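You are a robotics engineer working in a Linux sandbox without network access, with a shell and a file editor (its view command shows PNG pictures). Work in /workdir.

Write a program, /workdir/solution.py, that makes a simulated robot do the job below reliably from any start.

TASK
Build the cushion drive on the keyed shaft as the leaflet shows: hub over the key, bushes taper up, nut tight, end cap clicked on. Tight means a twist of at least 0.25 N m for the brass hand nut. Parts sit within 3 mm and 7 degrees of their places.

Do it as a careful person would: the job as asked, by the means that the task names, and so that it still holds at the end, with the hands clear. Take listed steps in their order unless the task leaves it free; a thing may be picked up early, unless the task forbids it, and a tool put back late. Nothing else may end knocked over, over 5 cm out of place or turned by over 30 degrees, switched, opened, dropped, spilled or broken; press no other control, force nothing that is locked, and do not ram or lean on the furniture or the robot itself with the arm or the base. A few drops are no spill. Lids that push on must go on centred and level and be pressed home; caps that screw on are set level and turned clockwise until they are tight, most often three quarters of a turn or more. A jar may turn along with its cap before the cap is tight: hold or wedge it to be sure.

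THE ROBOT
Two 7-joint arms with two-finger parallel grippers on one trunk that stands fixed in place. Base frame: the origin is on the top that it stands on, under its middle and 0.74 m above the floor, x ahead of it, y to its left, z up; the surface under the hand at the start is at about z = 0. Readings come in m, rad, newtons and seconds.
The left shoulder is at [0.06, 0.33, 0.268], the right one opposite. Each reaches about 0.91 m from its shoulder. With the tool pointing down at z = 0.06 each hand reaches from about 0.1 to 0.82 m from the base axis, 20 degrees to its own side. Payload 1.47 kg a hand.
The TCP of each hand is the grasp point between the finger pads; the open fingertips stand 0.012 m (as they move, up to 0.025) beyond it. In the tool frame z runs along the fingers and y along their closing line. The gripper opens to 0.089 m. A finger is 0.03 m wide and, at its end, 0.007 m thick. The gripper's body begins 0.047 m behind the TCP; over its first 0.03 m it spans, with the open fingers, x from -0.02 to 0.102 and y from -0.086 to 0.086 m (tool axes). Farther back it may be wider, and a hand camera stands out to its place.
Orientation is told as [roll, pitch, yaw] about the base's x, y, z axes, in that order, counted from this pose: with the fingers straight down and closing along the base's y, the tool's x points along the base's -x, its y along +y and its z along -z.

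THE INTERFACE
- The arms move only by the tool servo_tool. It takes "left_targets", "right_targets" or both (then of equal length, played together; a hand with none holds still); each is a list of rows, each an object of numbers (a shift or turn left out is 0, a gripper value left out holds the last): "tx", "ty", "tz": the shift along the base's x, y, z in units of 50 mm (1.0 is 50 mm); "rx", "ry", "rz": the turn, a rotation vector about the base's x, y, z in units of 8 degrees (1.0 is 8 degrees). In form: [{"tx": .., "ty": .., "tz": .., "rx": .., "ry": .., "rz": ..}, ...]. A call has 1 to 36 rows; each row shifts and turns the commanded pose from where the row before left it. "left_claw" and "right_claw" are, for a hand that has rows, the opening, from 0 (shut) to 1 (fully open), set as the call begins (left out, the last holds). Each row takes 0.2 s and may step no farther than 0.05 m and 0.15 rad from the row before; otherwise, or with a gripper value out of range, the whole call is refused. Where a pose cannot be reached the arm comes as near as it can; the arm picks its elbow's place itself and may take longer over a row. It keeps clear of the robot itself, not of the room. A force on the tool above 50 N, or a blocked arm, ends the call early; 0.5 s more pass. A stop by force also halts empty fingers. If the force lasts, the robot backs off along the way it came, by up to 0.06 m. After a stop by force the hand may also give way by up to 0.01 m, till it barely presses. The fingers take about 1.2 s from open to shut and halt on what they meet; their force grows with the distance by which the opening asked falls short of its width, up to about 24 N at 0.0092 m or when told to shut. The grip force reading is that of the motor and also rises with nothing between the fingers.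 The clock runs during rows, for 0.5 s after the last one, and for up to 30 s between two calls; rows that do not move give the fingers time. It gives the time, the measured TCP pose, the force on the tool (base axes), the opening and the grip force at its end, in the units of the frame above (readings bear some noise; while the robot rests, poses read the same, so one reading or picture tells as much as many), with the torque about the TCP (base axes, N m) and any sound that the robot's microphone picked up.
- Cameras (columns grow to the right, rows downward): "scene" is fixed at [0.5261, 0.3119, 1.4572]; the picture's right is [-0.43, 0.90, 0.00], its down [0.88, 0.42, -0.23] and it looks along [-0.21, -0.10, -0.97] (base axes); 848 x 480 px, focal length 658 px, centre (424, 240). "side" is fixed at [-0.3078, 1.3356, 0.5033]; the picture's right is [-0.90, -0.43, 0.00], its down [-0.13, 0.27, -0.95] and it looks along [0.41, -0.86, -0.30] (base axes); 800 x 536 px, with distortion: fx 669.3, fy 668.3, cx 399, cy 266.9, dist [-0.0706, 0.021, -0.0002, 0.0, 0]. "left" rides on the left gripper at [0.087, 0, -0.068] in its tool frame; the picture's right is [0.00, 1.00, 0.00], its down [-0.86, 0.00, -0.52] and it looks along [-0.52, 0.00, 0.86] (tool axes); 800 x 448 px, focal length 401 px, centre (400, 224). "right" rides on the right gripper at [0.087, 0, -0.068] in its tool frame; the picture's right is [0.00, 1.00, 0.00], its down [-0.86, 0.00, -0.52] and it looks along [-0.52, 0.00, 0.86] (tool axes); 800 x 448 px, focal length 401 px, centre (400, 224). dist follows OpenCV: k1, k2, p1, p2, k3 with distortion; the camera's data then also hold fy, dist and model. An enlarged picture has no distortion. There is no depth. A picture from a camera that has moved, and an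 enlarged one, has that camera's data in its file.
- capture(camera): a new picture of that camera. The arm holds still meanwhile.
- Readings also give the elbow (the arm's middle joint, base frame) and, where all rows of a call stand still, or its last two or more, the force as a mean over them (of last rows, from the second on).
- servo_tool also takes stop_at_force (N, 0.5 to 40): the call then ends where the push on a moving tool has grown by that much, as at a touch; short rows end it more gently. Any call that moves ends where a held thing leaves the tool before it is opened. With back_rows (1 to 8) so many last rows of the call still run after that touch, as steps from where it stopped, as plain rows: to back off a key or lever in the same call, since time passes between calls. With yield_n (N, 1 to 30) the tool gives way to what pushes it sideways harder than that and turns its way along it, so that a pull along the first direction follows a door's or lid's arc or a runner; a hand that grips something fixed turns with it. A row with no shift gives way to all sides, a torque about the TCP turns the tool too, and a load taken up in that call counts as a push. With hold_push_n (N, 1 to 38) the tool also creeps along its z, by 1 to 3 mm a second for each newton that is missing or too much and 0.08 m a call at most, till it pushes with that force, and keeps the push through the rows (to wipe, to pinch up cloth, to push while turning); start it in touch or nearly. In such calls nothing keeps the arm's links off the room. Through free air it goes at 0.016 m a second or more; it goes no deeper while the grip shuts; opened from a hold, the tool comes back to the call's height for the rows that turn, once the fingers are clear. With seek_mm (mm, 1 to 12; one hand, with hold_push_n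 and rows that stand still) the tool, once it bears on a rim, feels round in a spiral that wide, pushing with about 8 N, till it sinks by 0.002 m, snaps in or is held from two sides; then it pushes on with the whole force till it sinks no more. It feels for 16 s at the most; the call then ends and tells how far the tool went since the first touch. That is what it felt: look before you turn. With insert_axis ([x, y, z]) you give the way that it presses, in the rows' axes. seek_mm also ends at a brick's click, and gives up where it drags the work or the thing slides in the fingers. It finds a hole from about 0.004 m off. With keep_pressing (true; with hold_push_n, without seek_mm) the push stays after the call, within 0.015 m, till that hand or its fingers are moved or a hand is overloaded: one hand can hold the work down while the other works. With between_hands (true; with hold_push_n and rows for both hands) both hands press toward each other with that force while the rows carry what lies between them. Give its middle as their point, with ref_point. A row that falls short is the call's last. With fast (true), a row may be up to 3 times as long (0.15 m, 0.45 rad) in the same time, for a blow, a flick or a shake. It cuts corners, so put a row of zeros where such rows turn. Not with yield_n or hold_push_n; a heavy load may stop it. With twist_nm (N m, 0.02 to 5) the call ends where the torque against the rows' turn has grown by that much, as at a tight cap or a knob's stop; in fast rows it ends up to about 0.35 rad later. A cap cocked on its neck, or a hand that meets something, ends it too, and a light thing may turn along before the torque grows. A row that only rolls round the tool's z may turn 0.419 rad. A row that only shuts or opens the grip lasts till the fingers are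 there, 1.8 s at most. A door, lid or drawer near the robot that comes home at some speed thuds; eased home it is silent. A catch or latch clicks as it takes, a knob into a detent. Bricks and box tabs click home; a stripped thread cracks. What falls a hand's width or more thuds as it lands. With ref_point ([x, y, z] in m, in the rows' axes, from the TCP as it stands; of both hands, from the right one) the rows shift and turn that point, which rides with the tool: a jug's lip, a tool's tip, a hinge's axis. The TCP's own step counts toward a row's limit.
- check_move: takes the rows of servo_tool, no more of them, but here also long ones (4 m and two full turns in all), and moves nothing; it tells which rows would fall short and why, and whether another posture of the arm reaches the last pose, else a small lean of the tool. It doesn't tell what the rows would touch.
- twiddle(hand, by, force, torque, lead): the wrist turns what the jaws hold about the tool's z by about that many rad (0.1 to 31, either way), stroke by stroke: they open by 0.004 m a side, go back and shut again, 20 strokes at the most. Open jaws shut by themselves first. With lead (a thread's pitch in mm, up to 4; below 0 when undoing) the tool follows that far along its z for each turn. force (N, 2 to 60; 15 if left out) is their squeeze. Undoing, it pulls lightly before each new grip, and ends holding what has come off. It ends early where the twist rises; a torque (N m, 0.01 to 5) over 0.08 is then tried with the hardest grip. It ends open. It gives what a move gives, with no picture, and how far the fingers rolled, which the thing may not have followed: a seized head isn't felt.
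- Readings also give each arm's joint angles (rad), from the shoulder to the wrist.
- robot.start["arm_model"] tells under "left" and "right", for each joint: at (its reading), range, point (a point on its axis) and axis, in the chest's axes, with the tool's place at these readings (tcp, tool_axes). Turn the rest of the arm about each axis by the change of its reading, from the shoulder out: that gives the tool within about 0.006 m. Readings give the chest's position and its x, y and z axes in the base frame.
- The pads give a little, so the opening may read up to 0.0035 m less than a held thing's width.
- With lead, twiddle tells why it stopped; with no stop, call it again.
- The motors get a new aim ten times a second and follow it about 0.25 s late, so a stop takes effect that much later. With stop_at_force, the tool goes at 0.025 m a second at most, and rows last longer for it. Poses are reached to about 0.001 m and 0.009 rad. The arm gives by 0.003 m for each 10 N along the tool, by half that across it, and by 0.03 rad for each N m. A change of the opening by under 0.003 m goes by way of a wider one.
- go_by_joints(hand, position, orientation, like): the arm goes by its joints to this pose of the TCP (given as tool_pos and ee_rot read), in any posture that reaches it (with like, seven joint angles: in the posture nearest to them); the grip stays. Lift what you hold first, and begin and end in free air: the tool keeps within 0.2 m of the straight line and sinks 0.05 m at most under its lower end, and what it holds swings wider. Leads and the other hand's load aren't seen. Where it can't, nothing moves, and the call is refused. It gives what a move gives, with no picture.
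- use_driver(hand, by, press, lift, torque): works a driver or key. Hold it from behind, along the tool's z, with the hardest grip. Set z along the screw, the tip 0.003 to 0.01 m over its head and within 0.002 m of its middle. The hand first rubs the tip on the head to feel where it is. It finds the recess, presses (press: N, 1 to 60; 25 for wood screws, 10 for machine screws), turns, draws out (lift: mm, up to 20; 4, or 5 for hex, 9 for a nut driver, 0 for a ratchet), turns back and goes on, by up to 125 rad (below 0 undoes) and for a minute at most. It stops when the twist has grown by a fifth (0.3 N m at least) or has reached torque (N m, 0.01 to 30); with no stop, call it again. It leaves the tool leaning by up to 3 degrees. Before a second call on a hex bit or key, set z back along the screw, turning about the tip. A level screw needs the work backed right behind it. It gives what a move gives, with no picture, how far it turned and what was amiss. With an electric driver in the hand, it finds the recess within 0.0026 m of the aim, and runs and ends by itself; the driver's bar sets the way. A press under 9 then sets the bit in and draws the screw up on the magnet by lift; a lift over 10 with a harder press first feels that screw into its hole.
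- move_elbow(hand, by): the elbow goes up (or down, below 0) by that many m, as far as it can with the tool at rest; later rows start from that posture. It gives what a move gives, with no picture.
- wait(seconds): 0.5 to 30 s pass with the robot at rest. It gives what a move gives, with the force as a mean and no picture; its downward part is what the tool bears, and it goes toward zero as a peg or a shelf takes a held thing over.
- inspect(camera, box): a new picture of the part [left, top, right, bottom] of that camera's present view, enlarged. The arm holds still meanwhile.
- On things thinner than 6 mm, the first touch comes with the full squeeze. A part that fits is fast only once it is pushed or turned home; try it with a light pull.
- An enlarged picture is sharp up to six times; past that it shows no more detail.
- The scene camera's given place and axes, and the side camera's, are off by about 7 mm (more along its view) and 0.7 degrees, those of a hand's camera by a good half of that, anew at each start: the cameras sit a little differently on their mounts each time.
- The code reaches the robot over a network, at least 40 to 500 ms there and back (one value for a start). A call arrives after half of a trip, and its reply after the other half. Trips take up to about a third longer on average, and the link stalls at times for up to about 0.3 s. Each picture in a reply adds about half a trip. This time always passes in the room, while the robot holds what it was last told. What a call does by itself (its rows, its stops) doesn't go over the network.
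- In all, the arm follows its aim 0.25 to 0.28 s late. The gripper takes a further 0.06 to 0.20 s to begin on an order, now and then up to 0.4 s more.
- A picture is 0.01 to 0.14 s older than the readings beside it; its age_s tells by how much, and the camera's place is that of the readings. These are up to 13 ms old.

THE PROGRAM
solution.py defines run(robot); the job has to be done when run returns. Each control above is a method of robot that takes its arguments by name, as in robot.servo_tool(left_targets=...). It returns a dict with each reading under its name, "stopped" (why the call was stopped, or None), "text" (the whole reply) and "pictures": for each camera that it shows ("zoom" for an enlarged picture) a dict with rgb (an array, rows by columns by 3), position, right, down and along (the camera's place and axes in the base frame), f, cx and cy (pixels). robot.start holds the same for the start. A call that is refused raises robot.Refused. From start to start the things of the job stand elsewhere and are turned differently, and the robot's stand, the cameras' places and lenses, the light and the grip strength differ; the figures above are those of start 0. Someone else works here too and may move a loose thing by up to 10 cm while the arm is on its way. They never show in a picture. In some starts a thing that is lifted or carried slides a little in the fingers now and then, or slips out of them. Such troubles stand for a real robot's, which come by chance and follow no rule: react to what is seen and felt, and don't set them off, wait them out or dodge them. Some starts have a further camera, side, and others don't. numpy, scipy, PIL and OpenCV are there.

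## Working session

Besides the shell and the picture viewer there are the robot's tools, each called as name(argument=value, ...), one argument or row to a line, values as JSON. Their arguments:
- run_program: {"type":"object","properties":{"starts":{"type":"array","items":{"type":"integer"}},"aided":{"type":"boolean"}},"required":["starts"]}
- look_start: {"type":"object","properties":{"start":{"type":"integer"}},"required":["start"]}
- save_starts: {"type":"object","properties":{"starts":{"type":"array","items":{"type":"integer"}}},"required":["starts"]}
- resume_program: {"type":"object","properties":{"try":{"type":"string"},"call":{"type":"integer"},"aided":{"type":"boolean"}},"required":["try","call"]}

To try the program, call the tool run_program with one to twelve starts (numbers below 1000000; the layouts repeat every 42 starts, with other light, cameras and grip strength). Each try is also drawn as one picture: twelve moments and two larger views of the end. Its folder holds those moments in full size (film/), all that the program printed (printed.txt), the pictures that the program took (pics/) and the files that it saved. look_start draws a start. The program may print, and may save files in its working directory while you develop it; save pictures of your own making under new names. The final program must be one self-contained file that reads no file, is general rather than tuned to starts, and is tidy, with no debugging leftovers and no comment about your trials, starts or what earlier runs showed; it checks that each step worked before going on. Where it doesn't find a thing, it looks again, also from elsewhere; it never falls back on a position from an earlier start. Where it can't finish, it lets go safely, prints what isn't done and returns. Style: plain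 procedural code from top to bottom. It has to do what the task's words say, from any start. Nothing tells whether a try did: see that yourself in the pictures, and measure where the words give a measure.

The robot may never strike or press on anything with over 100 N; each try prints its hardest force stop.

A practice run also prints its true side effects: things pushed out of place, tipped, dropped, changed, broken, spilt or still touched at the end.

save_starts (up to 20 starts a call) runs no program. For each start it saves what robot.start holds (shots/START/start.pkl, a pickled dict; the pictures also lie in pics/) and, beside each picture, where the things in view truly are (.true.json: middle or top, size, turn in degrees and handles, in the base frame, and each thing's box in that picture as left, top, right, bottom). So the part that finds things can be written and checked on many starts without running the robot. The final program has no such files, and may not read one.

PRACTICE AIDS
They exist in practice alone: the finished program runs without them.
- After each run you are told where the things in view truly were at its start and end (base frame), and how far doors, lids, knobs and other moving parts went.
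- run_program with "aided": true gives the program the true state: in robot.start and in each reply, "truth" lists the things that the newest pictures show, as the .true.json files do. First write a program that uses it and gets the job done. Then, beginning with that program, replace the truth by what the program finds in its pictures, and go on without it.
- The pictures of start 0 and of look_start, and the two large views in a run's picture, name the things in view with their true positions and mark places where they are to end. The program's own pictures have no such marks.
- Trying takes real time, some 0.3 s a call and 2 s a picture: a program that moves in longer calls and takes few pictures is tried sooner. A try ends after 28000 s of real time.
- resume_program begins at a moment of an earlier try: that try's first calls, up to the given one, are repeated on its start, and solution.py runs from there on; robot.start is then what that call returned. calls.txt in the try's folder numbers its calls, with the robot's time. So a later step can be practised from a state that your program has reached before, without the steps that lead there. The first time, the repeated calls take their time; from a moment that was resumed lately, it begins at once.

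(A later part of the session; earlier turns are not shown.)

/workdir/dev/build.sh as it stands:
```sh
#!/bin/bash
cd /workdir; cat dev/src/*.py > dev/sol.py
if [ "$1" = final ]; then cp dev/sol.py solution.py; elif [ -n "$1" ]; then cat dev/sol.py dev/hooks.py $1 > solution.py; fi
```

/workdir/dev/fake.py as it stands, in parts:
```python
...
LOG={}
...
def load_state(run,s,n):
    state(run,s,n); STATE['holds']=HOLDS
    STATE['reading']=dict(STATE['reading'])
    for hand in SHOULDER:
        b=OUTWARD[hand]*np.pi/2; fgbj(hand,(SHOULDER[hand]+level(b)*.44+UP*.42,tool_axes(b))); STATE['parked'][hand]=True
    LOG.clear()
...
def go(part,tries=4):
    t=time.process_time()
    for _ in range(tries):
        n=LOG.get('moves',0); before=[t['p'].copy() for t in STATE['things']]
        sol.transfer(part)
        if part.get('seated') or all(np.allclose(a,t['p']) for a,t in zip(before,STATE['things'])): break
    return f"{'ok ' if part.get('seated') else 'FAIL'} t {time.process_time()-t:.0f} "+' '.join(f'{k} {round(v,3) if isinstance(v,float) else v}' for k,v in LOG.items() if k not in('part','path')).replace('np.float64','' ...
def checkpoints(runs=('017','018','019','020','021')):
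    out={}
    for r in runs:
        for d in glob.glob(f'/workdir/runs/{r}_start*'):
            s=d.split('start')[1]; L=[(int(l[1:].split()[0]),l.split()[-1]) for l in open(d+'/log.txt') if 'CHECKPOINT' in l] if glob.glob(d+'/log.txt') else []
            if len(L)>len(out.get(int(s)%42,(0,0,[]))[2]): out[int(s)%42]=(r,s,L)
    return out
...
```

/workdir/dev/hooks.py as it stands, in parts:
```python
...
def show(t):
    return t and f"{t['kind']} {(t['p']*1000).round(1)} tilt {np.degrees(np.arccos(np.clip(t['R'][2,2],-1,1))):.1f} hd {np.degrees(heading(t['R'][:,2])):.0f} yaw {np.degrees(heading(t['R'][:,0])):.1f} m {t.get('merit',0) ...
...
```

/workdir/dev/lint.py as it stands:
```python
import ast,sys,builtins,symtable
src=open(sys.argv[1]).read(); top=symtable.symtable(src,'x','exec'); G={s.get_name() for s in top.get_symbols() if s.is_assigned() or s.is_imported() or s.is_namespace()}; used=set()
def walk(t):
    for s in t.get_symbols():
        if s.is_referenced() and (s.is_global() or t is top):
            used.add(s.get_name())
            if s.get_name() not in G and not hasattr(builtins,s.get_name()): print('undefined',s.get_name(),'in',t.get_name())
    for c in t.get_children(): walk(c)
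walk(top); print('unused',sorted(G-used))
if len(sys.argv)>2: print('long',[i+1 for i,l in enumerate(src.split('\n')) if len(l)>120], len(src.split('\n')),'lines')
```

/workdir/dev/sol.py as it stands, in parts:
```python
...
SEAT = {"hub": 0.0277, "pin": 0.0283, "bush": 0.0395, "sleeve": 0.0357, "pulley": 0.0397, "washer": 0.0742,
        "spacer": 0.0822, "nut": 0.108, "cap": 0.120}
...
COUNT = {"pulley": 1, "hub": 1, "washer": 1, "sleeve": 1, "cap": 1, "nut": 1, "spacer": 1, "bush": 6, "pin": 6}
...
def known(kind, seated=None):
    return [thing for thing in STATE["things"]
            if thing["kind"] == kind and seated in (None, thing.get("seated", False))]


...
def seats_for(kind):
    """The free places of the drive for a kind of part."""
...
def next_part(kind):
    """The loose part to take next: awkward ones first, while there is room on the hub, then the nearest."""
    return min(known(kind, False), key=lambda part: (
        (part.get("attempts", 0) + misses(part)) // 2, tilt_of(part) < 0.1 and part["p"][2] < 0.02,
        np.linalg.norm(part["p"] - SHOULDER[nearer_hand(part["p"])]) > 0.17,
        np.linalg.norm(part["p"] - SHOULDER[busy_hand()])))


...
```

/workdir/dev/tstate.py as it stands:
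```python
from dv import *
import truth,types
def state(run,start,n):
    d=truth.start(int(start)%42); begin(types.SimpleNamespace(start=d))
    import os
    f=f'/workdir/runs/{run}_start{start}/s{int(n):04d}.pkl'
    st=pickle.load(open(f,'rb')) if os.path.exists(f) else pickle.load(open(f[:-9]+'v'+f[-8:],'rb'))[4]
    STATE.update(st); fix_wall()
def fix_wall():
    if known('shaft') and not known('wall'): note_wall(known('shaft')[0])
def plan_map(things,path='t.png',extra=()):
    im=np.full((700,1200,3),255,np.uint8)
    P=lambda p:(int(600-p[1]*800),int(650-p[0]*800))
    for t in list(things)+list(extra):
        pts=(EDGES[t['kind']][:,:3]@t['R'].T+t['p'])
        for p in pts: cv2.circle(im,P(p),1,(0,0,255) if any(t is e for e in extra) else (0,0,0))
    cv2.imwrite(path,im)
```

```bash
cd /workdir/dev; cat > tall.py <<'E'
from fake import *
C=checkpoints(('013','014','015','016','017','018','019','020','021','027','028'))
for lay in map(int,sys.argv[1:]):
    if lay not in C: print(lay,'none'); continue
    run,s,L=C[lay]; load_state(run,s,L[0][0]); out=[]
    for kind in SEAT:
        for _ in range(COUNT[kind]):
            if not known(kind,False): continue
            part=sol.next_part(kind); p0=show(part); LOG.clear(); r=go(part)
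            if 'FAIL' in r or LOG['gap'][0]<.0005 or LOG.get('noway') or LOG['n']>1 or LOG.get('arm',1)<.06: print('   ',lay,p0[:45],r,flush=True)
            if not part.get('seated'): part.update(seats_for(kind)[0])
    print(lay,run,s,'done',flush=True)
E
timeout 570 python3 tall.py 34 20 28 19 0 2 11 12 31 37 38 35
```

```text
    34 nut [ 225.2 -266.1   -0. ] tilt 0.0 hd 65 yaw ok  t 11 n 2 tway 0.7 gap ((0.0063), 'spacer', 0.2) arm 0.075 len 0.597 over 0.053
34 013 34 done
20 017 62 done
28 021 70 done
    19 pin [144.4 363.8  10.3] tilt 97.0 hd 28 yaw - ok  t 14 n 3 tway 0.9 gap ((0.0012), 'hub', 0.01) arm 0.075 len 1.005
19 013 19 done
0 017 42 done
2 013 2 done
11 017 53 done
12 020 54 done
    31 pin [434.1 -33.3  10.3] tilt 97.0 hd -25 yaw  ok  t 25 n 3 tway 0.6 gap ((0.0023), 'hub', 0.01) arm 0.074 len 0.75
31 020 73 done
37 020 79 done
38 020 80 done
35 021 77 done
```

```bash
cd /workdir/dev; sleep 200; cat tfind_after.txt | tail -n +12; pgrep -f tfind.py
```

```text
021 70 106 3/3 20s pin [347.1 171.5 15.1] tilt 0.6 hd 25 yaw 0.0 m 0.55 None err 0.8 | old m 0.54
021 70 270 3/3 4s bush [338.2 32.5 11. ] tilt 90.0 hd -167 yaw 11.6 m 0.65 None err 1.0 | old m 0.63
021 70 329 3/3 20s bush [285.3 21.6 39.5] tilt 0.0 hd 130 yaw 0.0 m 0.58 True err 1.1 | old m 0.63
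021 70 373 3/3 22s bush [251.6 -43. 59.2] tilt 13.3 hd -117 yaw -1.2 m 0.65 False err 1.4 | old m 0.64
021 77 82 3/3 49s hub [301.1 50.5 27.7] tilt 0.0 hd -144 yaw -179.3 m 0.66 True err 1.2 | old m None
021 77 150 3/20 1s pin [330.7 139.7 0. ] tilt 0.0 hd 35 yaw 0.0 m 0.70 None err 1.0 | old m 0.32
021 77 328 3/3 19s bush [319.3 27.8 37.6] tilt 11.9 hd -168 yaw -0.3 m 0.65 None err 1.8 | old m 0.63
025 70 459 3/3 7s bush [336.6 10.6 11. ] tilt 90.0 hd -90 yaw 89.9 m 0.65 None err 1.0 | old m 0.62
026 43 538 3/3 29s spacer [334.1 10.9 57.4] tilt 19.6 hd -99 yaw -0.8 m 0.61 None err  | old m 0.55
027 90 607 3/3 1s cap [368.8 269.2 16.7] tilt 180.0 hd -112 yaw -180.0 m 0.81 None err  | old m 0.77
027 92 453 3/3 3s pulley [278.5 77.9 -0. ] tilt 0.0 hd -166 yaw 10.7 m 0.80 None err 0.7 | old m 0.78
027 92 549 3/3 1s nut [426.2 251.3 -0. ] tilt 0.0 hd -93 yaw 0.0 m 0.77 None err  | old m 0.70
027 93 82 3/3 2s hub [313.5 280.8 0. ] tilt 0.0 hd -152 yaw -48.7 m 0.71 None err 0.6 | old m 0.71
027 93 400 3/3 1s sleeve [477.9 297.5 0. ] tilt 0.0 hd -146 yaw -0.0 m 0.75 None err 0.5 | old m 0.71
027 97 171 3/3 2s pin [399.6 316.5 10.3] tilt 97.0 hd 76 yaw -103.8 m 0.56 None err 1.0 | old m 0.45
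027 97 219 3/3 18s pin [335.7 114.9 10.3] tilt 97.0 hd 115 yaw -65.4 m 0.50 None err 1.0 | old m 0.39
027 97 241 3/20 17s pin [332.6 121.6 10.3] tilt 97.0 hd 109 yaw -71.3 m 0.52 None err 1.0 | old m 0.31
027 97 309 3/20 21s pin [332.4 121.7 10.3] tilt 97.0 hd 109 yaw -71.5 m 0.49 None err 0.9 | old m 0.31
027 97 383 3/20 15s pin [332.3 121.6 10.3] tilt 97.0 hd 108 yaw -71.6 m 0.50 None err 0.9 | old m 0.22
027 97 454 3/2 18s pin [292. 121.8 20.1] tilt 89.5 hd 30 yaw 31.1 m 0.38 None err 23.5 | old m 0.34
027 97 461 3/20 18s pin [332.4 121.7 10.3] tilt 97.0 hd 108 yaw -71.7 m 0.51 None err 1.0 | old m 0.21
027 97 535 3/17 30s pin [332.3 121.7 10.3] tilt 97.0 hd 109 yaw -71.1 m 0.48 None err 0.7 | old m 0.25
027 97 603 3/17 28s pin [332.7 121.6 10.3] tilt 97.0 hd 109 yaw -71.1 m 0.49 None err 1.0 | old m 0.26
027 97 694 6/20 18s pin [332.6 121.9 10.3] tilt 97.0 hd 109 yaw -71.2 m 0.46 None err 1.1 | old m 0.25
027 97 762 6/20 17s pin [332.7 122. 10.3] tilt 97.0 hd 109 yaw -71.3 m 0.46 None err 1.3 | old m 0.33
027 97 823 3/20 19s pin [332.4 121.7 10.3] tilt 97.0 hd 108 yaw -71.7 m 0.49 None err 1.0 | old m 0.26
027 97 898 6/20 18s pin [332.7 121.9 10.3] tilt 97.0 hd 109 yaw -71.1 m 0.47 None err 1.2 | old m 0.33
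027 97 959 3/20 19s pin [332.5 121.6 11. ] tilt 99.1 hd 108 yaw -78.9 m 0.48 None err 1.0 | old m 0.33
027 97 1026 13/20 22s pin [332.7 121.9 10.3] tilt 97.0 hd 109 yaw -71.0 m 0.49 None err 1.1 | old m 0.25
027 98 299 3/3 1s bush [ 508.3 -122.2 -0. ] tilt 0.0 hd 74 yaw 0.0 m 0.79 None err 1.2 | old m 0.77
028 100 142 3/3 18s pin [292.6 329.8 10.3] tilt 97.0 hd 28 yaw -151.6 m 0.52 None err 0.2 | old m 0.43
028 100 162 3/3 3s pin [291.4 356.3 10.3] tilt 97.0 hd 10 yaw -169.9 m 0.51 None err 1.0 | old m 0.38
028 100 182 3/6 14s pin [291.3 356.2 10.3] tilt 97.0 hd 10 yaw -170.2 m 0.50 None err 1.1 | old m 0.38
028 100 399 3/3 1s bush [346.4 32.6 21. ] tilt 180.0 hd -76 yaw 180.0 m 0.82 None err 0.8 | old m 0.73
028 100 437 3/3 3s bush [308.4 335.6 11. ] tilt 90.0 hd 179 yaw -0.3 m 0.64 None err 0.4 | old m 0.58
028 100 446 3/3 18s bush [308.7 334. 13.7] tilt 87.9 hd 179 yaw 176.5 m 0.60 None err 3.6 | old m 0.57
028 100 464 3/3 2s bush [288. 352.5 11. ] tilt 90.0 hd 0 yaw 6.6 m 0.68 None err 0.7 | old m 0.63
028 100 862 3/3 2s nut [463.6 244.8 19.8] tilt 90.0 hd -136 yaw -140.5 m 0.61 None err  | old m 0.52
028 100 879 3/3 13s nut [463.5 244.8 19.8] tilt 90.0 hd -136 yaw -137.0 m 0.60 None err  | old m 0.52
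028 100 1012 3/3 1s cap [177.6 116.4 16.7] tilt 180.0 hd -74 yaw 180.0 m 0.81 None err  | old m 0.79
028 101 751 3/3 2s nut [159.1 -13.6 19.8] tilt 90.0 hd 89 yaw -83.9 m 0.53 None err  | old m 0.47
028 101 792 3/3 2s nut [205.6 25.3 0. ] tilt 0.0 hd -87 yaw -0.0 m 0.79 None err  | old m 0.76
028 101 877 3/3 2s cap [230.2 -6.6 9.5] tilt 90.0 hd 159 yaw -172.4 m 0.67 None err  | old m 0.58
028 101 1024 6/6 16s cap [323.8 80.9 69.2] tilt 88.9 hd -165 yaw -164.8 m 0.49 None err  | old m 0.52
028 101 1042 20/20 24s cap [ 241.6 -202.2 9.5] tilt 90.0 hd -8 yaw 179.2 m 0.24 None err  | old m 0.23
028 101 1109 20/20 15s [] [] err  | old m None
028 101 1170 20/20 18s cap [266.5 -9.8 66.7] tilt 91.3 hd -7 yaw 171.7 m 0.30 None err  | old m 0.22
028 101 1237 20/20 18s [] [] err  | old m None
028 101 1299 3/6 5s cap [284.9 114.7 72. ] tilt 85.8 hd -176 yaw -178.5 m 0.34 None err  | old m 0.32
028 101 1324 20/20 21s cap [254. -64. 9.5] tilt 90.0 hd 177 yaw 168.2 m 0.23 None err  | old m 0.23
028 101 1391 20/20 19s [] [] err  | old m None
028 102 87 3/3 2s hub [ 64.5 148.7 0. ] tilt 0.0 hd -55 yaw 94.4 m 0.70 None err 0.9 | old m 0.70
028 102 299 3/3 1s bush [ 405.4 -157.5 0. ] tilt 0.0 hd 39 yaw 0.0 m 0.78 None err 0.9 | old m 0.75
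028 102 338 3/3 2s bush [173.4 96.5 11. ] tilt 90.0 hd -74 yaw -109.1 m 0.66 None err 0.8 | old m 0.61
028 102 698 3/3 2s nut [161.5 -25. 19.8] tilt 90.0 hd 90 yaw -87.9 m 0.54 None err  | old m 0.47
028 102 837 3/3 1s cap [159.4 119.4 16.7] tilt 180.0 hd -74 yaw 180.0 m 0.79 None err  | old m 0.77
028 102 897 3/3 1s cap [364.6 278.3 16.7] tilt 180.0 hd -103 yaw 180.0 m 0.79 None err  | old m 0.74
028 102 1050 3/3 1s cap [159.9 20.3 16.7] tilt 180.0 hd 166 yaw 180.0 m 0.80 None err  | old m 0.77
028 107 150 3/6 21s pin [226.5 10.4 10.3] tilt 97.0 hd -89 yaw 91.2 m 0.47 None err 0.9 | old m 0.31
028 107 168 3/6 21s pin [226.6 10.6 10.3] tilt 97.0 hd -89 yaw 91.3 m 0.45 None err 1.0 | old m 0.32
028 107 194 3/2 6s pin [226.8 11.2 10.3] tilt 97.0 hd -88 yaw 91.9 m 0.42 None err 1.5 | old m 0.38
8417
8418
```

```bash
cd /workdir/dev; pkill -f tfind.py; tail -n 5 tfind_after.txt; cp -r src src_029; ./build.sh /workdir/dev/p_none.py; python3 lint.py sol.py x
```

```text
028 102 897 3/3 1s cap [364.6 278.3 16.7] tilt 180.0 hd -103 yaw 180.0 m 0.79 None err  | old m 0.74
028 102 1050 3/3 1s cap [159.9 20.3 16.7] tilt 180.0 hd 166 yaw 180.0 m 0.80 None err  | old m 0.77
028 107 150 3/6 21s pin [226.5 10.4 10.3] tilt 97.0 hd -89 yaw 91.2 m 0.47 None err 0.9 | old m 0.31
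028 107 168 3/6 21s pin [226.6 10.6 10.3] tilt 97.0 hd -89 yaw 91.3 m 0.45 None err 1.0 | old m 0.32
028 107 194 3/2 6s pin [226.8 11.2 10.3] tilt 97.0 hd -88 yaw 91.9 m 0.42 None err 1.5 | old m 0.38
unused ['distance_table', 'fixed_edges', 'run']
long [] 1890 lines
```

run_program(
  starts=[111,113,114,116,117,120,123],
)

```text
start 111: the program ran to its end; ended at 1226 s after 598 calls; force stops 0; side effects: none; picture: runs/029_start111/film.png
truly, at the start (base frame, m): small steel hub middle [0.131, 0.144, 0.023], turned 66.0 degrees; drive pin middle [0.33, 0.416, 0.018], turned -174.0 degrees; red rubber bush middle [0.191, 0.019, 0.011], turned 58.0 degrees; drive pin middle [0.299, 0.169, 0.018], turned 13.0 degrees; red rubber bush middle [0.501, 0.02, 0.011], turned -9.0 degrees; drive pin middle [0.292, 0.268, 0.018], turned 120.0 degrees; red rubber bush middle [0.506, -0.021, 0.011], turned -88.0 degrees; drive pin middle [0.353, 0.205, 0.018], turned -98.0 degrees; red rubber bush middle [0.217, -0.06, 0.011], turned -10.0 degrees; drive pin middle [0.359, 0.278, 0.018], turned 61.0 degrees; red rubber bush middle [0.477, 0.172, 0.011], turned 156.0 degrees; drive pin middle [0.293, -0.053, 0.018], turned 102.0 degrees; red rubber bush middle [0.56, -0.269, 0.011], turned 114.0 degrees; bronze bearing sleeve middle [0.195, 0.273, 0.019], turned -12.0 degrees; blue pulley middle [0.291, -0.173, 0.016], turned -95.0 degrees; thick steel washer middle [0.246, -0.329, 0.004], turned 167.0 degrees
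truly, at the end (base frame, m): small steel hub middle [0.3, 0.05, 0.051], turned -92.0 degrees; drive pin middle [0.337, 0.07, 0.046], turned 122.0 degrees; red rubber bush middle [0.301, 0.092, 0.051], turned 79.0 degrees; drive pin middle [0.263, 0.03, 0.046], turned -13.0 degrees; red rubber bush middle [0.336, 0.028, 0.051], turned -18.0 degrees; drive pin middle [0.301, 0.092, 0.046], turned 90.0 degrees; red rubber bush middle [0.263, 0.03, 0.051], turned -109.0 degrees; drive pin middle [0.264, 0.072, 0.046], turned -119.0 degrees; red rubber bush middle [0.298, 0.008, 0.051], turned 7.0 degrees; drive pin middle [0.336, 0.028, 0.046], turned 26.0 degrees; red rubber bush middle [0.337, 0.07, 0.051], turned 133.0 degrees; drive pin middle [0.298, 0.008, 0.046], turned 112.0 degrees; red rubber bush middle [0.264, 0.072, 0.051], turned -162.0 degrees; bronze bearing sleeve middle [0.3, 0.05, 0.055], turned -57.0 degrees; blue pulley middle [0.3, 0.049, 0.057], turned -92.0 degrees; thick steel washer middle [0.3, 0.051, 0.078], turned -134.0 degrees
The nut is tight: 0.34 N m.
The drive is built.
snapped True 1226 s, real 1513

start 113: the program ran to its end; ended at 1134 s after 562 calls; force stops 0; side effects: none; picture: runs/029_start113/film.png
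truly, at the start (base frame, m): small steel hub middle [0.203, 0.28, 0.023], turned 52.0 degrees; drive pin middle [0.459, 0.466, 0.018], turned -27.0 degrees; red rubber bush middle [0.431, 0.262, 0.011], turned -9.0 degrees; drive pin middle [0.288, 0.568, 0.018], turned 96.0 degrees; red rubber bush middle [0.373, -0.079, 0.011], turned -169.0 degrees; drive pin middle [0.31, 0.416, 0.018], turned 1.0 degrees; red rubber bush middle [0.383, 0.112, 0.011], turned 163.0 degrees; drive pin middle [0.4, 0.042, 0.018], turned -178.0 degrees; red rubber bush middle [0.209, -0.009, 0.011], turned 150.0 degrees; drive pin middle [0.081, 0.121, 0.018], turned 107.0 degrees; red rubber bush middle [0.143, 0.06, 0.011], turned -111.0 degrees; drive pin middle [0.325, 0.051, 0.018], turned -114.0 degrees; red rubber bush middle [0.431, 0.117, 0.011], turned 39.0 degrees; bronze bearing sleeve middle [0.113, 0.498, 0.019], turned -47.0 degrees; blue pulley middle [0.148, -0.137, 0.016], turned 66.0 degrees; thick steel washer middle [0.193, -0.299, 0.004], turned -134.0 degrees
truly, at the end (base frame, m): small steel hub middle [0.25, 0.1, 0.051], turned -90.0 degrees; drive pin middle [0.249, 0.142, 0.046], turned -79.0 degrees; red rubber bush middle [0.286, 0.121, 0.051], turned -40.0 degrees; drive pin middle [0.25, 0.058, 0.046], turned -8.0 degrees; red rubber bush middle [0.213, 0.12, 0.051], turned -174.0 degrees; drive pin middle [0.286, 0.079, 0.046], turned -60.0 degrees; red rubber bush middle [0.214, 0.078, 0.051], turned 143.0 degrees; drive pin middle [0.213, 0.12, 0.046], turned 166.0 degrees; red rubber bush middle [0.25, 0.058, 0.051], turned 161.0 degrees; drive pin middle [0.286, 0.121, 0.046], turned 178.0 degrees; red rubber bush middle [0.287, 0.079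, 0.051], turned -80.0 degrees; drive pin middle [0.214, 0.078, 0.046], turned -124.0 degrees; red rubber bush middle [0.249, 0.142, 0.051], turned 24.0 degrees; bronze bearing sleeve middle [0.25, 0.099, 0.055], turned -178.0 degrees; blue pulley middle [0.249, 0.099, 0.057], turned 91.0 degrees; thick steel washer middle [0.25, 0.1, 0.078], turned -162.0 degrees
The nut is tight: 0.46 N m.
The drive is built.
snapped True 1134 s, real 1393

start 114: the program ran to its end; ended at 1166 s after 564 calls; force stops 0; side effects: none; picture: runs/029_start114/film.png
truly, at the start (base frame, m): small steel hub middle [0.295, 0.213, 0.023], turned 42.0 degrees; drive pin middle [0.378, 0.097, 0.018], turned 173.0 degrees; red rubber bush middle [0.311, -0.201, 0.011], turned -75.0 degrees; drive pin middle [0.146, 0.256, 0.018], turned -180.0 degrees; red rubber bush middle [0.504, 0.046, 0.011], turned 83.0 degrees; drive pin middle [0.164, 0.059, 0.018], turned -89.0 degrees; red rubber bush middle [0.573, -0.22, 0.011], turned 0.0 degrees; drive pin middle [0.177, 0.195, 0.018], turned 178.0 degrees; red rubber bush middle [0.416, -0.144, 0.011], turned -167.0 degrees; drive pin middle [0.478, 0.464, 0.018], turned -143.0 degrees; red rubber bush middle [0.479, -0.021, 0.011], turned 27.0 degrees; drive pin middle [0.175, -0.007, 0.018], turned 134.0 degrees; red rubber bush middle [0.535, -0.11, 0.011], turned 72.0 degrees; bronze bearing sleeve middle [0.366, 0.364, 0.019], turned -153.0 degrees; blue pulley middle [0.288, -0.094, 0.016], turned -178.0 degrees; thick steel washer middle [0.305, -0.265, 0.004], turned 6.0 degrees
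truly, at the end (base frame, m): small steel hub middle [0.3, 0.05, 0.051], turned -92.0 degrees; drive pin middle [0.337, 0.069, 0.046], turned 165.0 degrees; red rubber bush middle [0.263, 0.03, 0.051], turned -43.0 degrees; drive pin middle [0.263, 0.03, 0.046], turned 127.0 degrees; red rubber bush middle [0.302, 0.092, 0.051], turned 72.0 degrees; drive pin middle [0.302, 0.092, 0.046], turned -67.0 degrees; red rubber bush middle [0.298, 0.008, 0.051], turned 48.0 degrees; drive pin middle [0.335, 0.028, 0.046], turned -180.0 degrees; red rubber bush middle [0.337, 0.069, 0.051], turned -135.0 degrees; drive pin middle [0.298, 0.008, 0.046], turned 139.0 degrees; red rubber bush middle [0.335, 0.028, 0.051], turned 19.0 degrees; drive pin middle [0.264, 0.072, 0.046], turned 149.0 degrees; red rubber bush middle [0.264, 0.072, 0.051], turned 92.0 degrees; bronze bearing sleeve middle [0.3, 0.05, 0.055], turned 156.0 degrees; blue pulley middle [0.3, 0.05, 0.057], turned -153.0 degrees; thick steel washer middle [0.3, 0.05, 0.078], turned 52.0 degrees
The nut is tight: 0.32 N m.
The drive is built.
snapped True 1166 s, real 1421

start 116: the program ran to its end; ended at 1128 s after 600 calls; force stops 0; side effects: none; picture: runs/029_start116/film.png
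truly, at the start (base frame, m): small steel hub middle [0.231, 0.22, 0.023], turned 105.0 degrees; drive pin middle [0.439, 0.179, 0.018], turned 157.0 degrees; red rubber bush middle [0.437, -0.062, 0.011], turned 97.0 degrees; drive pin middle [0.275, 0.349, 0.018], turned -51.0 degrees; red rubber bush middle [0.482, -0.292, 0.011], turned 32.0 degrees; drive pin middle [0.504, 0.063, 0.018], turned 177.0 degrees; red rubber bush middle [0.133, -0.2, 0.011], turned 36.0 degrees; drive pin middle [0.139, -0.054, 0.018], turned 79.0 degrees; red rubber bush middle [0.373, 0.089, 0.011], turned -91.0 degrees; drive pin middle [0.506, 0.161, 0.018], turned 67.0 degrees; red rubber bush middle [0.253, 0.095, 0.011], turned 124.0 degrees; drive pin middle [0.321, 0.151, 0.018], turned 15.0 degrees; red rubber bush middle [0.494, -0.007, 0.011], turned -61.0 degrees; bronze bearing sleeve middle [0.529, 0.351, 0.019], turned -64.0 degrees; blue pulley middle [0.301, -0.298, 0.016], turned -81.0 degrees; thick steel washer middle [0.388, -0.432, 0.004], turned 170.0 degrees
truly, at the end (base frame, m): small steel hub middle [0.3, -0.05, 0.051], turned -92.0 degrees; drive pin middle [0.302, -0.008, 0.046], turned 150.0 degrees; red rubber bush middle [0.264, -0.028, 0.051], turned 117.0 degrees; drive pin middle [0.337, -0.031, 0.046], turned -70.0 degrees; red rubber bush middle [0.298, -0.092, 0.051], turned 67.0 degrees; drive pin middle [0.335, -0.073, 0.046], turned 144.0 degrees; red rubber bush middle [0.337, -0.031, 0.051], turned 4.0 degrees; drive pin middle [0.262, -0.07, 0.046], turned 105.0 degrees; red rubber bush middle [0.335, -0.073, 0.051], turned -99.0 degrees; drive pin middle [0.298, -0.092, 0.046], turned 23.0 degrees; red rubber bush middle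 [0.262, -0.07, 0.051], turned 115.0 degrees; drive pin middle [0.264, -0.028, 0.046], turned -13.0 degrees; red rubber bush middle [0.302, -0.008, 0.051], turned -38.0 degrees; bronze bearing sleeve middle [0.3, -0.051, 0.055], turned -127.0 degrees; blue pulley middle [0.3, -0.051, 0.057], turned -32.0 degrees; thick steel washer middle [0.3, -0.05, 0.079], turned -127.0 degrees
The nut is tight: 0.35 N m.
The drive is built.
snapped True 1128 s, real 1407

start 117: the program ran to its end; ended at 1425 s after 647 calls; force stops 0; side effects: none; picture: runs/029_start117/film.png
truly, at the start (base frame, m): small steel hub middle [0.292, 0.246, 0.023], turned -78.0 degrees; drive pin middle [0.472, 0.195, 0.018], turned -150.0 degrees; red rubber bush middle [0.213, -0.187, 0.011], turned -11.0 degrees; drive pin middle [0.496, -0.019, 0.018], turned 21.0 degrees; red rubber bush middle [0.156, 0.111, 0.011], turned 107.0 degrees; drive pin middle [0.144, 0.274, 0.018], turned 82.0 degrees; red rubber bush middle [0.381, 0.055, 0.011], turned -46.0 degrees; drive pin middle [0.515, 0.133, 0.018], turned 108.0 degrees; red rubber bush middle [0.219, -0.073, 0.011], turned 47.0 degrees; drive pin middle [0.469, 0.276, 0.018], turned 177.0 degrees; red rubber bush middle [0.449, 0.099, 0.011], turned 180.0 degrees; drive pin middle [0.184, -0.029, 0.018], turned -110.0 degrees; red rubber bush middle [0.464, -0.131, 0.011], turned 49.0 degrees; bronze bearing sleeve middle [0.173, 0.4, 0.019], turned 157.0 degrees; blue pulley middle [0.356, -0.115, 0.016], turned 2.0 degrees; thick steel washer middle [0.548, -0.274, 0.004], turned -179.0 degrees
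truly, at the end (base frame, m): small steel hub middle [0.3, 0.05, 0.051], turned -90.0 degrees; drive pin middle [0.3, 0.008, 0.046], turned 168.0 degrees; red rubber bush middle [0.336, 0.071, 0.051], turned 5.0 degrees; drive pin middle [0.263, 0.071, 0.046], turned 55.0 degrees; red rubber bush middle [0.3, 0.092, 0.051], turned 129.0 degrees; drive pin middle [0.336, 0.029, 0.046], turned 72.0 degrees; red rubber bush middle [0.336, 0.029, 0.051], turned -50.0 degrees; drive pin middle [0.3, 0.092, 0.046], turned 88.0 degrees; red rubber bush middle [0.263, 0.071, 0.051], turned 62.0 degrees; drive pin middle [0.336, 0.071, 0.046], turned 140.0 degrees; red rubber bush middle [0.3, 0.008, 0.051], turned 133.0 degrees; drive pin middle [0.264, 0.029, 0.046], turned -119.0 degrees; red rubber bush middle [0.264, 0.029, 0.051], turned 83.0 degrees; bronze bearing sleeve middle [0.3, 0.05, 0.055], turned 64.0 degrees; blue pulley middle [0.3, 0.05, 0.057], turned 30.0 degrees; thick steel washer middle [0.3, 0.05, 0.078], turned -126.0 degrees
The nut is tight: 0.43 N m.
The drive is built.
snapped True 1425 s, real 1611

start 120: the program ran to its end; ended at 1220 s after 634 calls; force stops 0; side effects: none; picture: runs/029_start120/film.png
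truly, at the start (base frame, m): small steel hub middle [0.242, 0.264, 0.023], turned -149.0 degrees; drive pin middle [0.586, 0.256, 0.018], turned -175.0 degrees; red rubber bush middle [0.058, -0.068, 0.011], turned -150.0 degrees; drive pin middle [0.377, 0.162, 0.018], turned -18.0 degrees; red rubber bush middle [0.191, 0.047, 0.011], turned -154.0 degrees; drive pin middle [0.247, 0.381, 0.018], turned -162.0 degrees; red rubber bush middle [0.312, -0.304, 0.011], turned 167.0 degrees; drive pin middle [0.366, 0.258, 0.018], turned 6.0 degrees; red rubber bush middle [0.186, 0.134, 0.011], turned 140.0 degrees; drive pin middle [0.166, 0.429, 0.018], turned -23.0 degrees; red rubber bush middle [0.398, 0.03, 0.011], turned 158.0 degrees; drive pin middle [0.482, 0.237, 0.018], turned 140.0 degrees; red rubber bush middle [0.434, 0.135, 0.011], turned 41.0 degrees; bronze bearing sleeve middle [0.465, 0.505, 0.019], turned 120.0 degrees; blue pulley middle [0.317, -0.118, 0.016], turned -77.0 degrees; thick steel washer middle [0.424, -0.275, 0.004], turned -139.0 degrees
truly, at the end (base frame, m): small steel hub middle [0.3, 0.1, 0.051], turned -90.0 degrees; drive pin middle [0.264, 0.121, 0.046], turned 103.0 degrees; red rubber bush middle [0.337, 0.121, 0.051], turned -104.0 degrees; drive pin middle [0.264, 0.079, 0.046], turned -34.0 degrees; red rubber bush middle [0.3, 0.058, 0.051], turned -138.0 degrees; drive pin middle [0.3, 0.058, 0.046], turned 124.0 degrees; red rubber bush middle [0.264, 0.121, 0.051], turned -141.0 degrees; drive pin middle [0.337, 0.121, 0.046], turned -10.0 degrees; red rubber bush middle [0.337, 0.079, 0.051], turned 152.0 degrees; drive pin middle [0.336, 0.079, 0.046], turned -104.0 degrees; red rubber bush middle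 [0.263, 0.079, 0.051], turned 157.0 degrees; drive pin middle [0.301, 0.142, 0.046], turned 120.0 degrees; red rubber bush middle [0.301, 0.142, 0.051], turned 41.0 degrees; bronze bearing sleeve middle [0.3, 0.1, 0.055], turned 51.0 degrees; blue pulley middle [0.301, 0.1, 0.057], turned -91.0 degrees; thick steel washer middle [0.3, 0.1, 0.078], turned -87.0 degrees
The nut is tight: 0.37 N m.
The drive is built.
snapped True 1220 s, real 1619

start 123: the program ran to its end; ended at 985 s after 545 calls; force stops 0; side effects: none; picture: runs/029_start123/film.png
truly, at the start (base frame, m): small steel hub middle [0.283, 0.423, 0.023], turned -132.0 degrees; drive pin middle [0.481, 0.427, 0.018], turned -131.0 degrees; red rubber bush middle [0.171, 0.335, 0.011], turned -70.0 degrees; drive pin middle [0.232, 0.615, 0.018], turned 172.0 degrees; red rubber bush middle [0.3, -0.126, 0.011], turned 105.0 degrees; drive pin middle [0.15, 0.252, 0.018], turned 156.0 degrees; red rubber bush middle [0.331, 0.052, 0.011], turned 68.0 degrees; drive pin middle [0.342, 0.596, 0.018], turned -40.0 degrees; red rubber bush middle [0.208, 0.271, 0.011], turned 74.0 degrees; drive pin middle [0.54, 0.503, 0.018], turned -35.0 degrees; red rubber bush middle [0.489, 0.312, 0.011], turned 121.0 degrees; drive pin middle [0.425, 0.26, 0.018], turned 120.0 degrees; red rubber bush middle [0.213, -0.125, 0.011], turned 60.0 degrees; bronze bearing sleeve middle [0.109, 0.556, 0.019], turned -29.0 degrees; blue pulley middle [0.101, 0.15, 0.016], turned 0.0 degrees; thick steel washer middle [0.513, -0.102, 0.004], turned -174.0 degrees
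truly, at the end (base frame, m): small steel hub middle [0.3, 0.25, 0.051], turned -90.0 degrees; drive pin middle [0.264, 0.229, 0.046], turned -170.0 degrees; red rubber bush middle [0.336, 0.229, 0.051], turned -100.0 degrees; drive pin middle [0.337, 0.229, 0.046], turned 99.0 degrees; red rubber bush middle [0.264, 0.271, 0.051], turned 126.0 degrees; drive pin middle [0.3, 0.208, 0.046], turned 176.0 degrees; red rubber bush middle [0.336, 0.271, 0.051], turned 99.0 degrees; drive pin middle [0.3, 0.292, 0.046], turned -100.0 degrees; red rubber bush middle [0.3, 0.292, 0.051], turned 127.0 degrees; drive pin middle [0.264, 0.271, 0.046], turned -60.0 degrees; red rubber bush middle [0.3, 0.208, 0.051], turned 94.0 degrees; drive pin middle [0.337, 0.271, 0.046], turned 117.0 degrees; red rubber bush middle [0.264, 0.229, 0.051], turned 112.0 degrees; bronze bearing sleeve middle [0.3, 0.25, 0.055], turned -121.0 degrees; blue pulley middle [0.3, 0.251, 0.057], turned 90.0 degrees; thick steel washer middle [0.3, 0.25, 0.078], turned -141.0 degrees
The nut is tight: 0.36 N m.
The drive is built.
snapped True 985 s, real 1301
```

```bash
cd /workdir/dev; python3 odd.py 029 | cut -c1-200 | head -90; grep -l "leant\|hardest press" /workdir/runs/029_start*/*.txt; cat /workdir/runs/029_start111/printed.txt; ls /workdir/runs/029_start111/film
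```

```text
== 111 seeks {'bush': 3, 'sleeve': 2}
    [60 100] REFUSED go_by_joints it found no way there; nothing moved
   sleeve [375 656] servo_tool stopped: stopped in row 9 (left hand): the held thing left the tool []
   sleeve [375 656] move left [0.304 0.044 0.192] SHORT err [-73.3 172.7 -95.5] [1. 10. 297.] F [-0.3 0.7 0.3] w 0.0001 {'speed': 0.15}
   sleeve [388 676] <find_again> ['sleeve [210. 255.8 0.] t 0.0 hd -131 yaw 0.0 m 0.72']
   spacer [479 882] servo_tool stopped: stopped in row 16 (right hand): the held thing left the tool []
   spacer [479 882] move right [0.3 0.051 0.172] SHORT err [7.1 -175.8 -95.] [5. 9. -415.] F [-0.1 0.6 1.6] w 0.0 {'speed': 0.15}
   spacer [492 904] <find_again> ['spacer [315.1 -187.2 -0.] t 0.0 hd -143 yaw 0.0 m 0.65']
== 113 seeks {'bush': 3, 'pulley': 1}
== 114 seeks {'bush': 3, 'spacer': 1}
== 116 seeks {'bush': 4}
   pin [176 294] <find_again> ['pin [504.9 62.8 0.] t 0.0 hd -179 yaw 0.0 m 0.54', 'pin [506.5 161.3 0.] t 0.0 hd -96 yaw 0.0 m 0.48', 'pin [472.7 212.3 10.3] t 97.0 hd 46 yaw -
   pin [176 294] <choose_plan> pin left cost 5.67 open 0.026 lean 57 pick [0.5017 0.2423 0.028] to drive
   pin [176 294] <choose_plan> pin left cost 4.71 open 0.026 lean 37 pick [0.4952 0.2355 0.0306] to pin [160. 120. 0.] t 0.0 hd 0 yaw 0.0 m 0.00
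== 117 seeks {'bush': 3}
   pin [105 228] servo_tool stopped: stopped in row 18 (left hand): the held thing left the tool [('heard', 'thud')]
   pin [105 228] move left [0.264 0.016 0.098] SHORT err [-76.3 32.8 -9.8] [-9. 0. 506.] F [0.3 -0.4 0.6] w 0.0 {'speed': 0.15}
   pin [118 250] <sightings_on_things> []
   pin [118 250] <find_again> ['pin [183.9 -29.5 -0.] t 0.0 hd 1 yaw 0.0 m 0.69', 'pin [469.2 275.5 -0.] t 0.0 hd -141 yaw 0.0 m 0.54', 'pin [471.3 195. -0.] t 0.0 hd -134 yaw 0
   pin [118 250] <choose_plan> pin right cost 1.67 open 0.050 lean 0 pick [0.1668 0.1403 0.0274] to pin [322.4 480. 10.3] t 97.0 hd 0 yaw 180.0 m 0.00
   pin [139 320] <choose_plan> pin right cost 6.38 open 0.026 lean 37 pick [0.1474 0.0526 0.0318] to drive
   spacer [500 1010] servo_tool stopped: stopped in row 1 (right hand): the held thing left the tool []
   spacer [500 1010] move right [0.3 0.05 0.17] SHORT err [-0. -325.8 -89.2] [-2. 1. -822.] F [0.6 0.5 -0.7] w 0.0002 {'speed': 0.15}
   spacer [513 1031] <find_again> ['spacer [301.5 -275. -0.] t 0.0 hd -151 yaw 0.0 m 0.68']
   nut [535 1073] <choose_plan> nut right cost 2.07 open 0.053 lean 10 pick [0.2348 -0.3174 0.0309] to nut [180. -120. 0.] t 0.0 hd 0 yaw 0.0 m 0.00
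== 120 seeks {'pin': 1, 'bush': 5, 'pulley': 1, 'cap': 1}
   spacer [473 807] <measure_held> False shift(tool) [2.69 -0.05 8.96] turn [0.8 28.6 -2.8] spacer [297.5 102.2 133.7] t 28.5 hd -10 yaw 107.7 m 0.46 None
   spacer [476 814] <measure_held> False shift(tool) [-0.16 -0.05 -5.34] turn [0.6 -28.7 2.6] spacer [298.8 101.2 145.6] t 28.8 hd -177 yaw 119.1 m 0.43 None
   cap [559 1096] <measure_held> False shift(tool) [-3.88 0.1 7.15] turn [-0. 8.8 0.] cap [296.5 105. 137.7] t 8.8 hd 138 yaw -49.4 m 0.44 None
   cap [587 1137] <sightings_on_things> ['cap [325.6 56.1 67.7] t 88.7 hd 128 yaw 128.8 m 0.67None', 'cap [316.4 67.2 68.9] t 96.9 hd -49 yaw 128.5 m 0.56None']
   cap [587 1137] <find_again> ['cap [325.6 56.1 67.7] t 88.7 hd 128 yaw 128.8 m 0.67']
   cap [587 1137] <check_seated> False cap [299.6 100.1 120.] t 0.0 hd 129 yaw -0.0 m 0.15 None
   cap [587 1137] <choose_plan> cap left cost 1.92 open 0.033 lean 11 pick [0.3296 0.0509 0.0888] to cap [440. 51.6 9.5] t 90.0 hd 90 yaw 90.0 m 0.00
   cap [607 1177] <choose_plan> cap left cost 5.77 open 0.033 lean 60 pick [0.44 0.0775 0.0286] to drive
== 123 seeks {'bush': 3, 'spacer': 1, 'cap': 1}
    [66 92] REFUSED go_by_joints it found no way there; nothing moved
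    [67 96] servo_tool stopped: [('right hand out of reach, approached as far as the arm can', 'row 12 (row 12: the arm would meet the other arm; short by 0.003 m and 0.122 r
    [67 96] move right [0.281 0.253 0.21] SHORT err [4.6 -8.7 1.9] [111. -1. -516.] F [-0.3 0.4 -0.6] w 0.0888
    [67 96] gbj right [0.281 0.253 0.21] SHORT err [4.6 -8.7 1.9] [111. -1. -516.] F [-0.3 0.4 -0.6] w 0.0888
The nut is tight: 0.34 N m.
The drive is built.
snapped True 1226 s, real 1513
00_0s.png
01_31s.png
02_73s.png
03_108s.png
04_193s.png
05_270s.png
06_373s.png
07_516s.png
08_727s.png
09_862s.png
10_1057s.png
11_1226s.png
```

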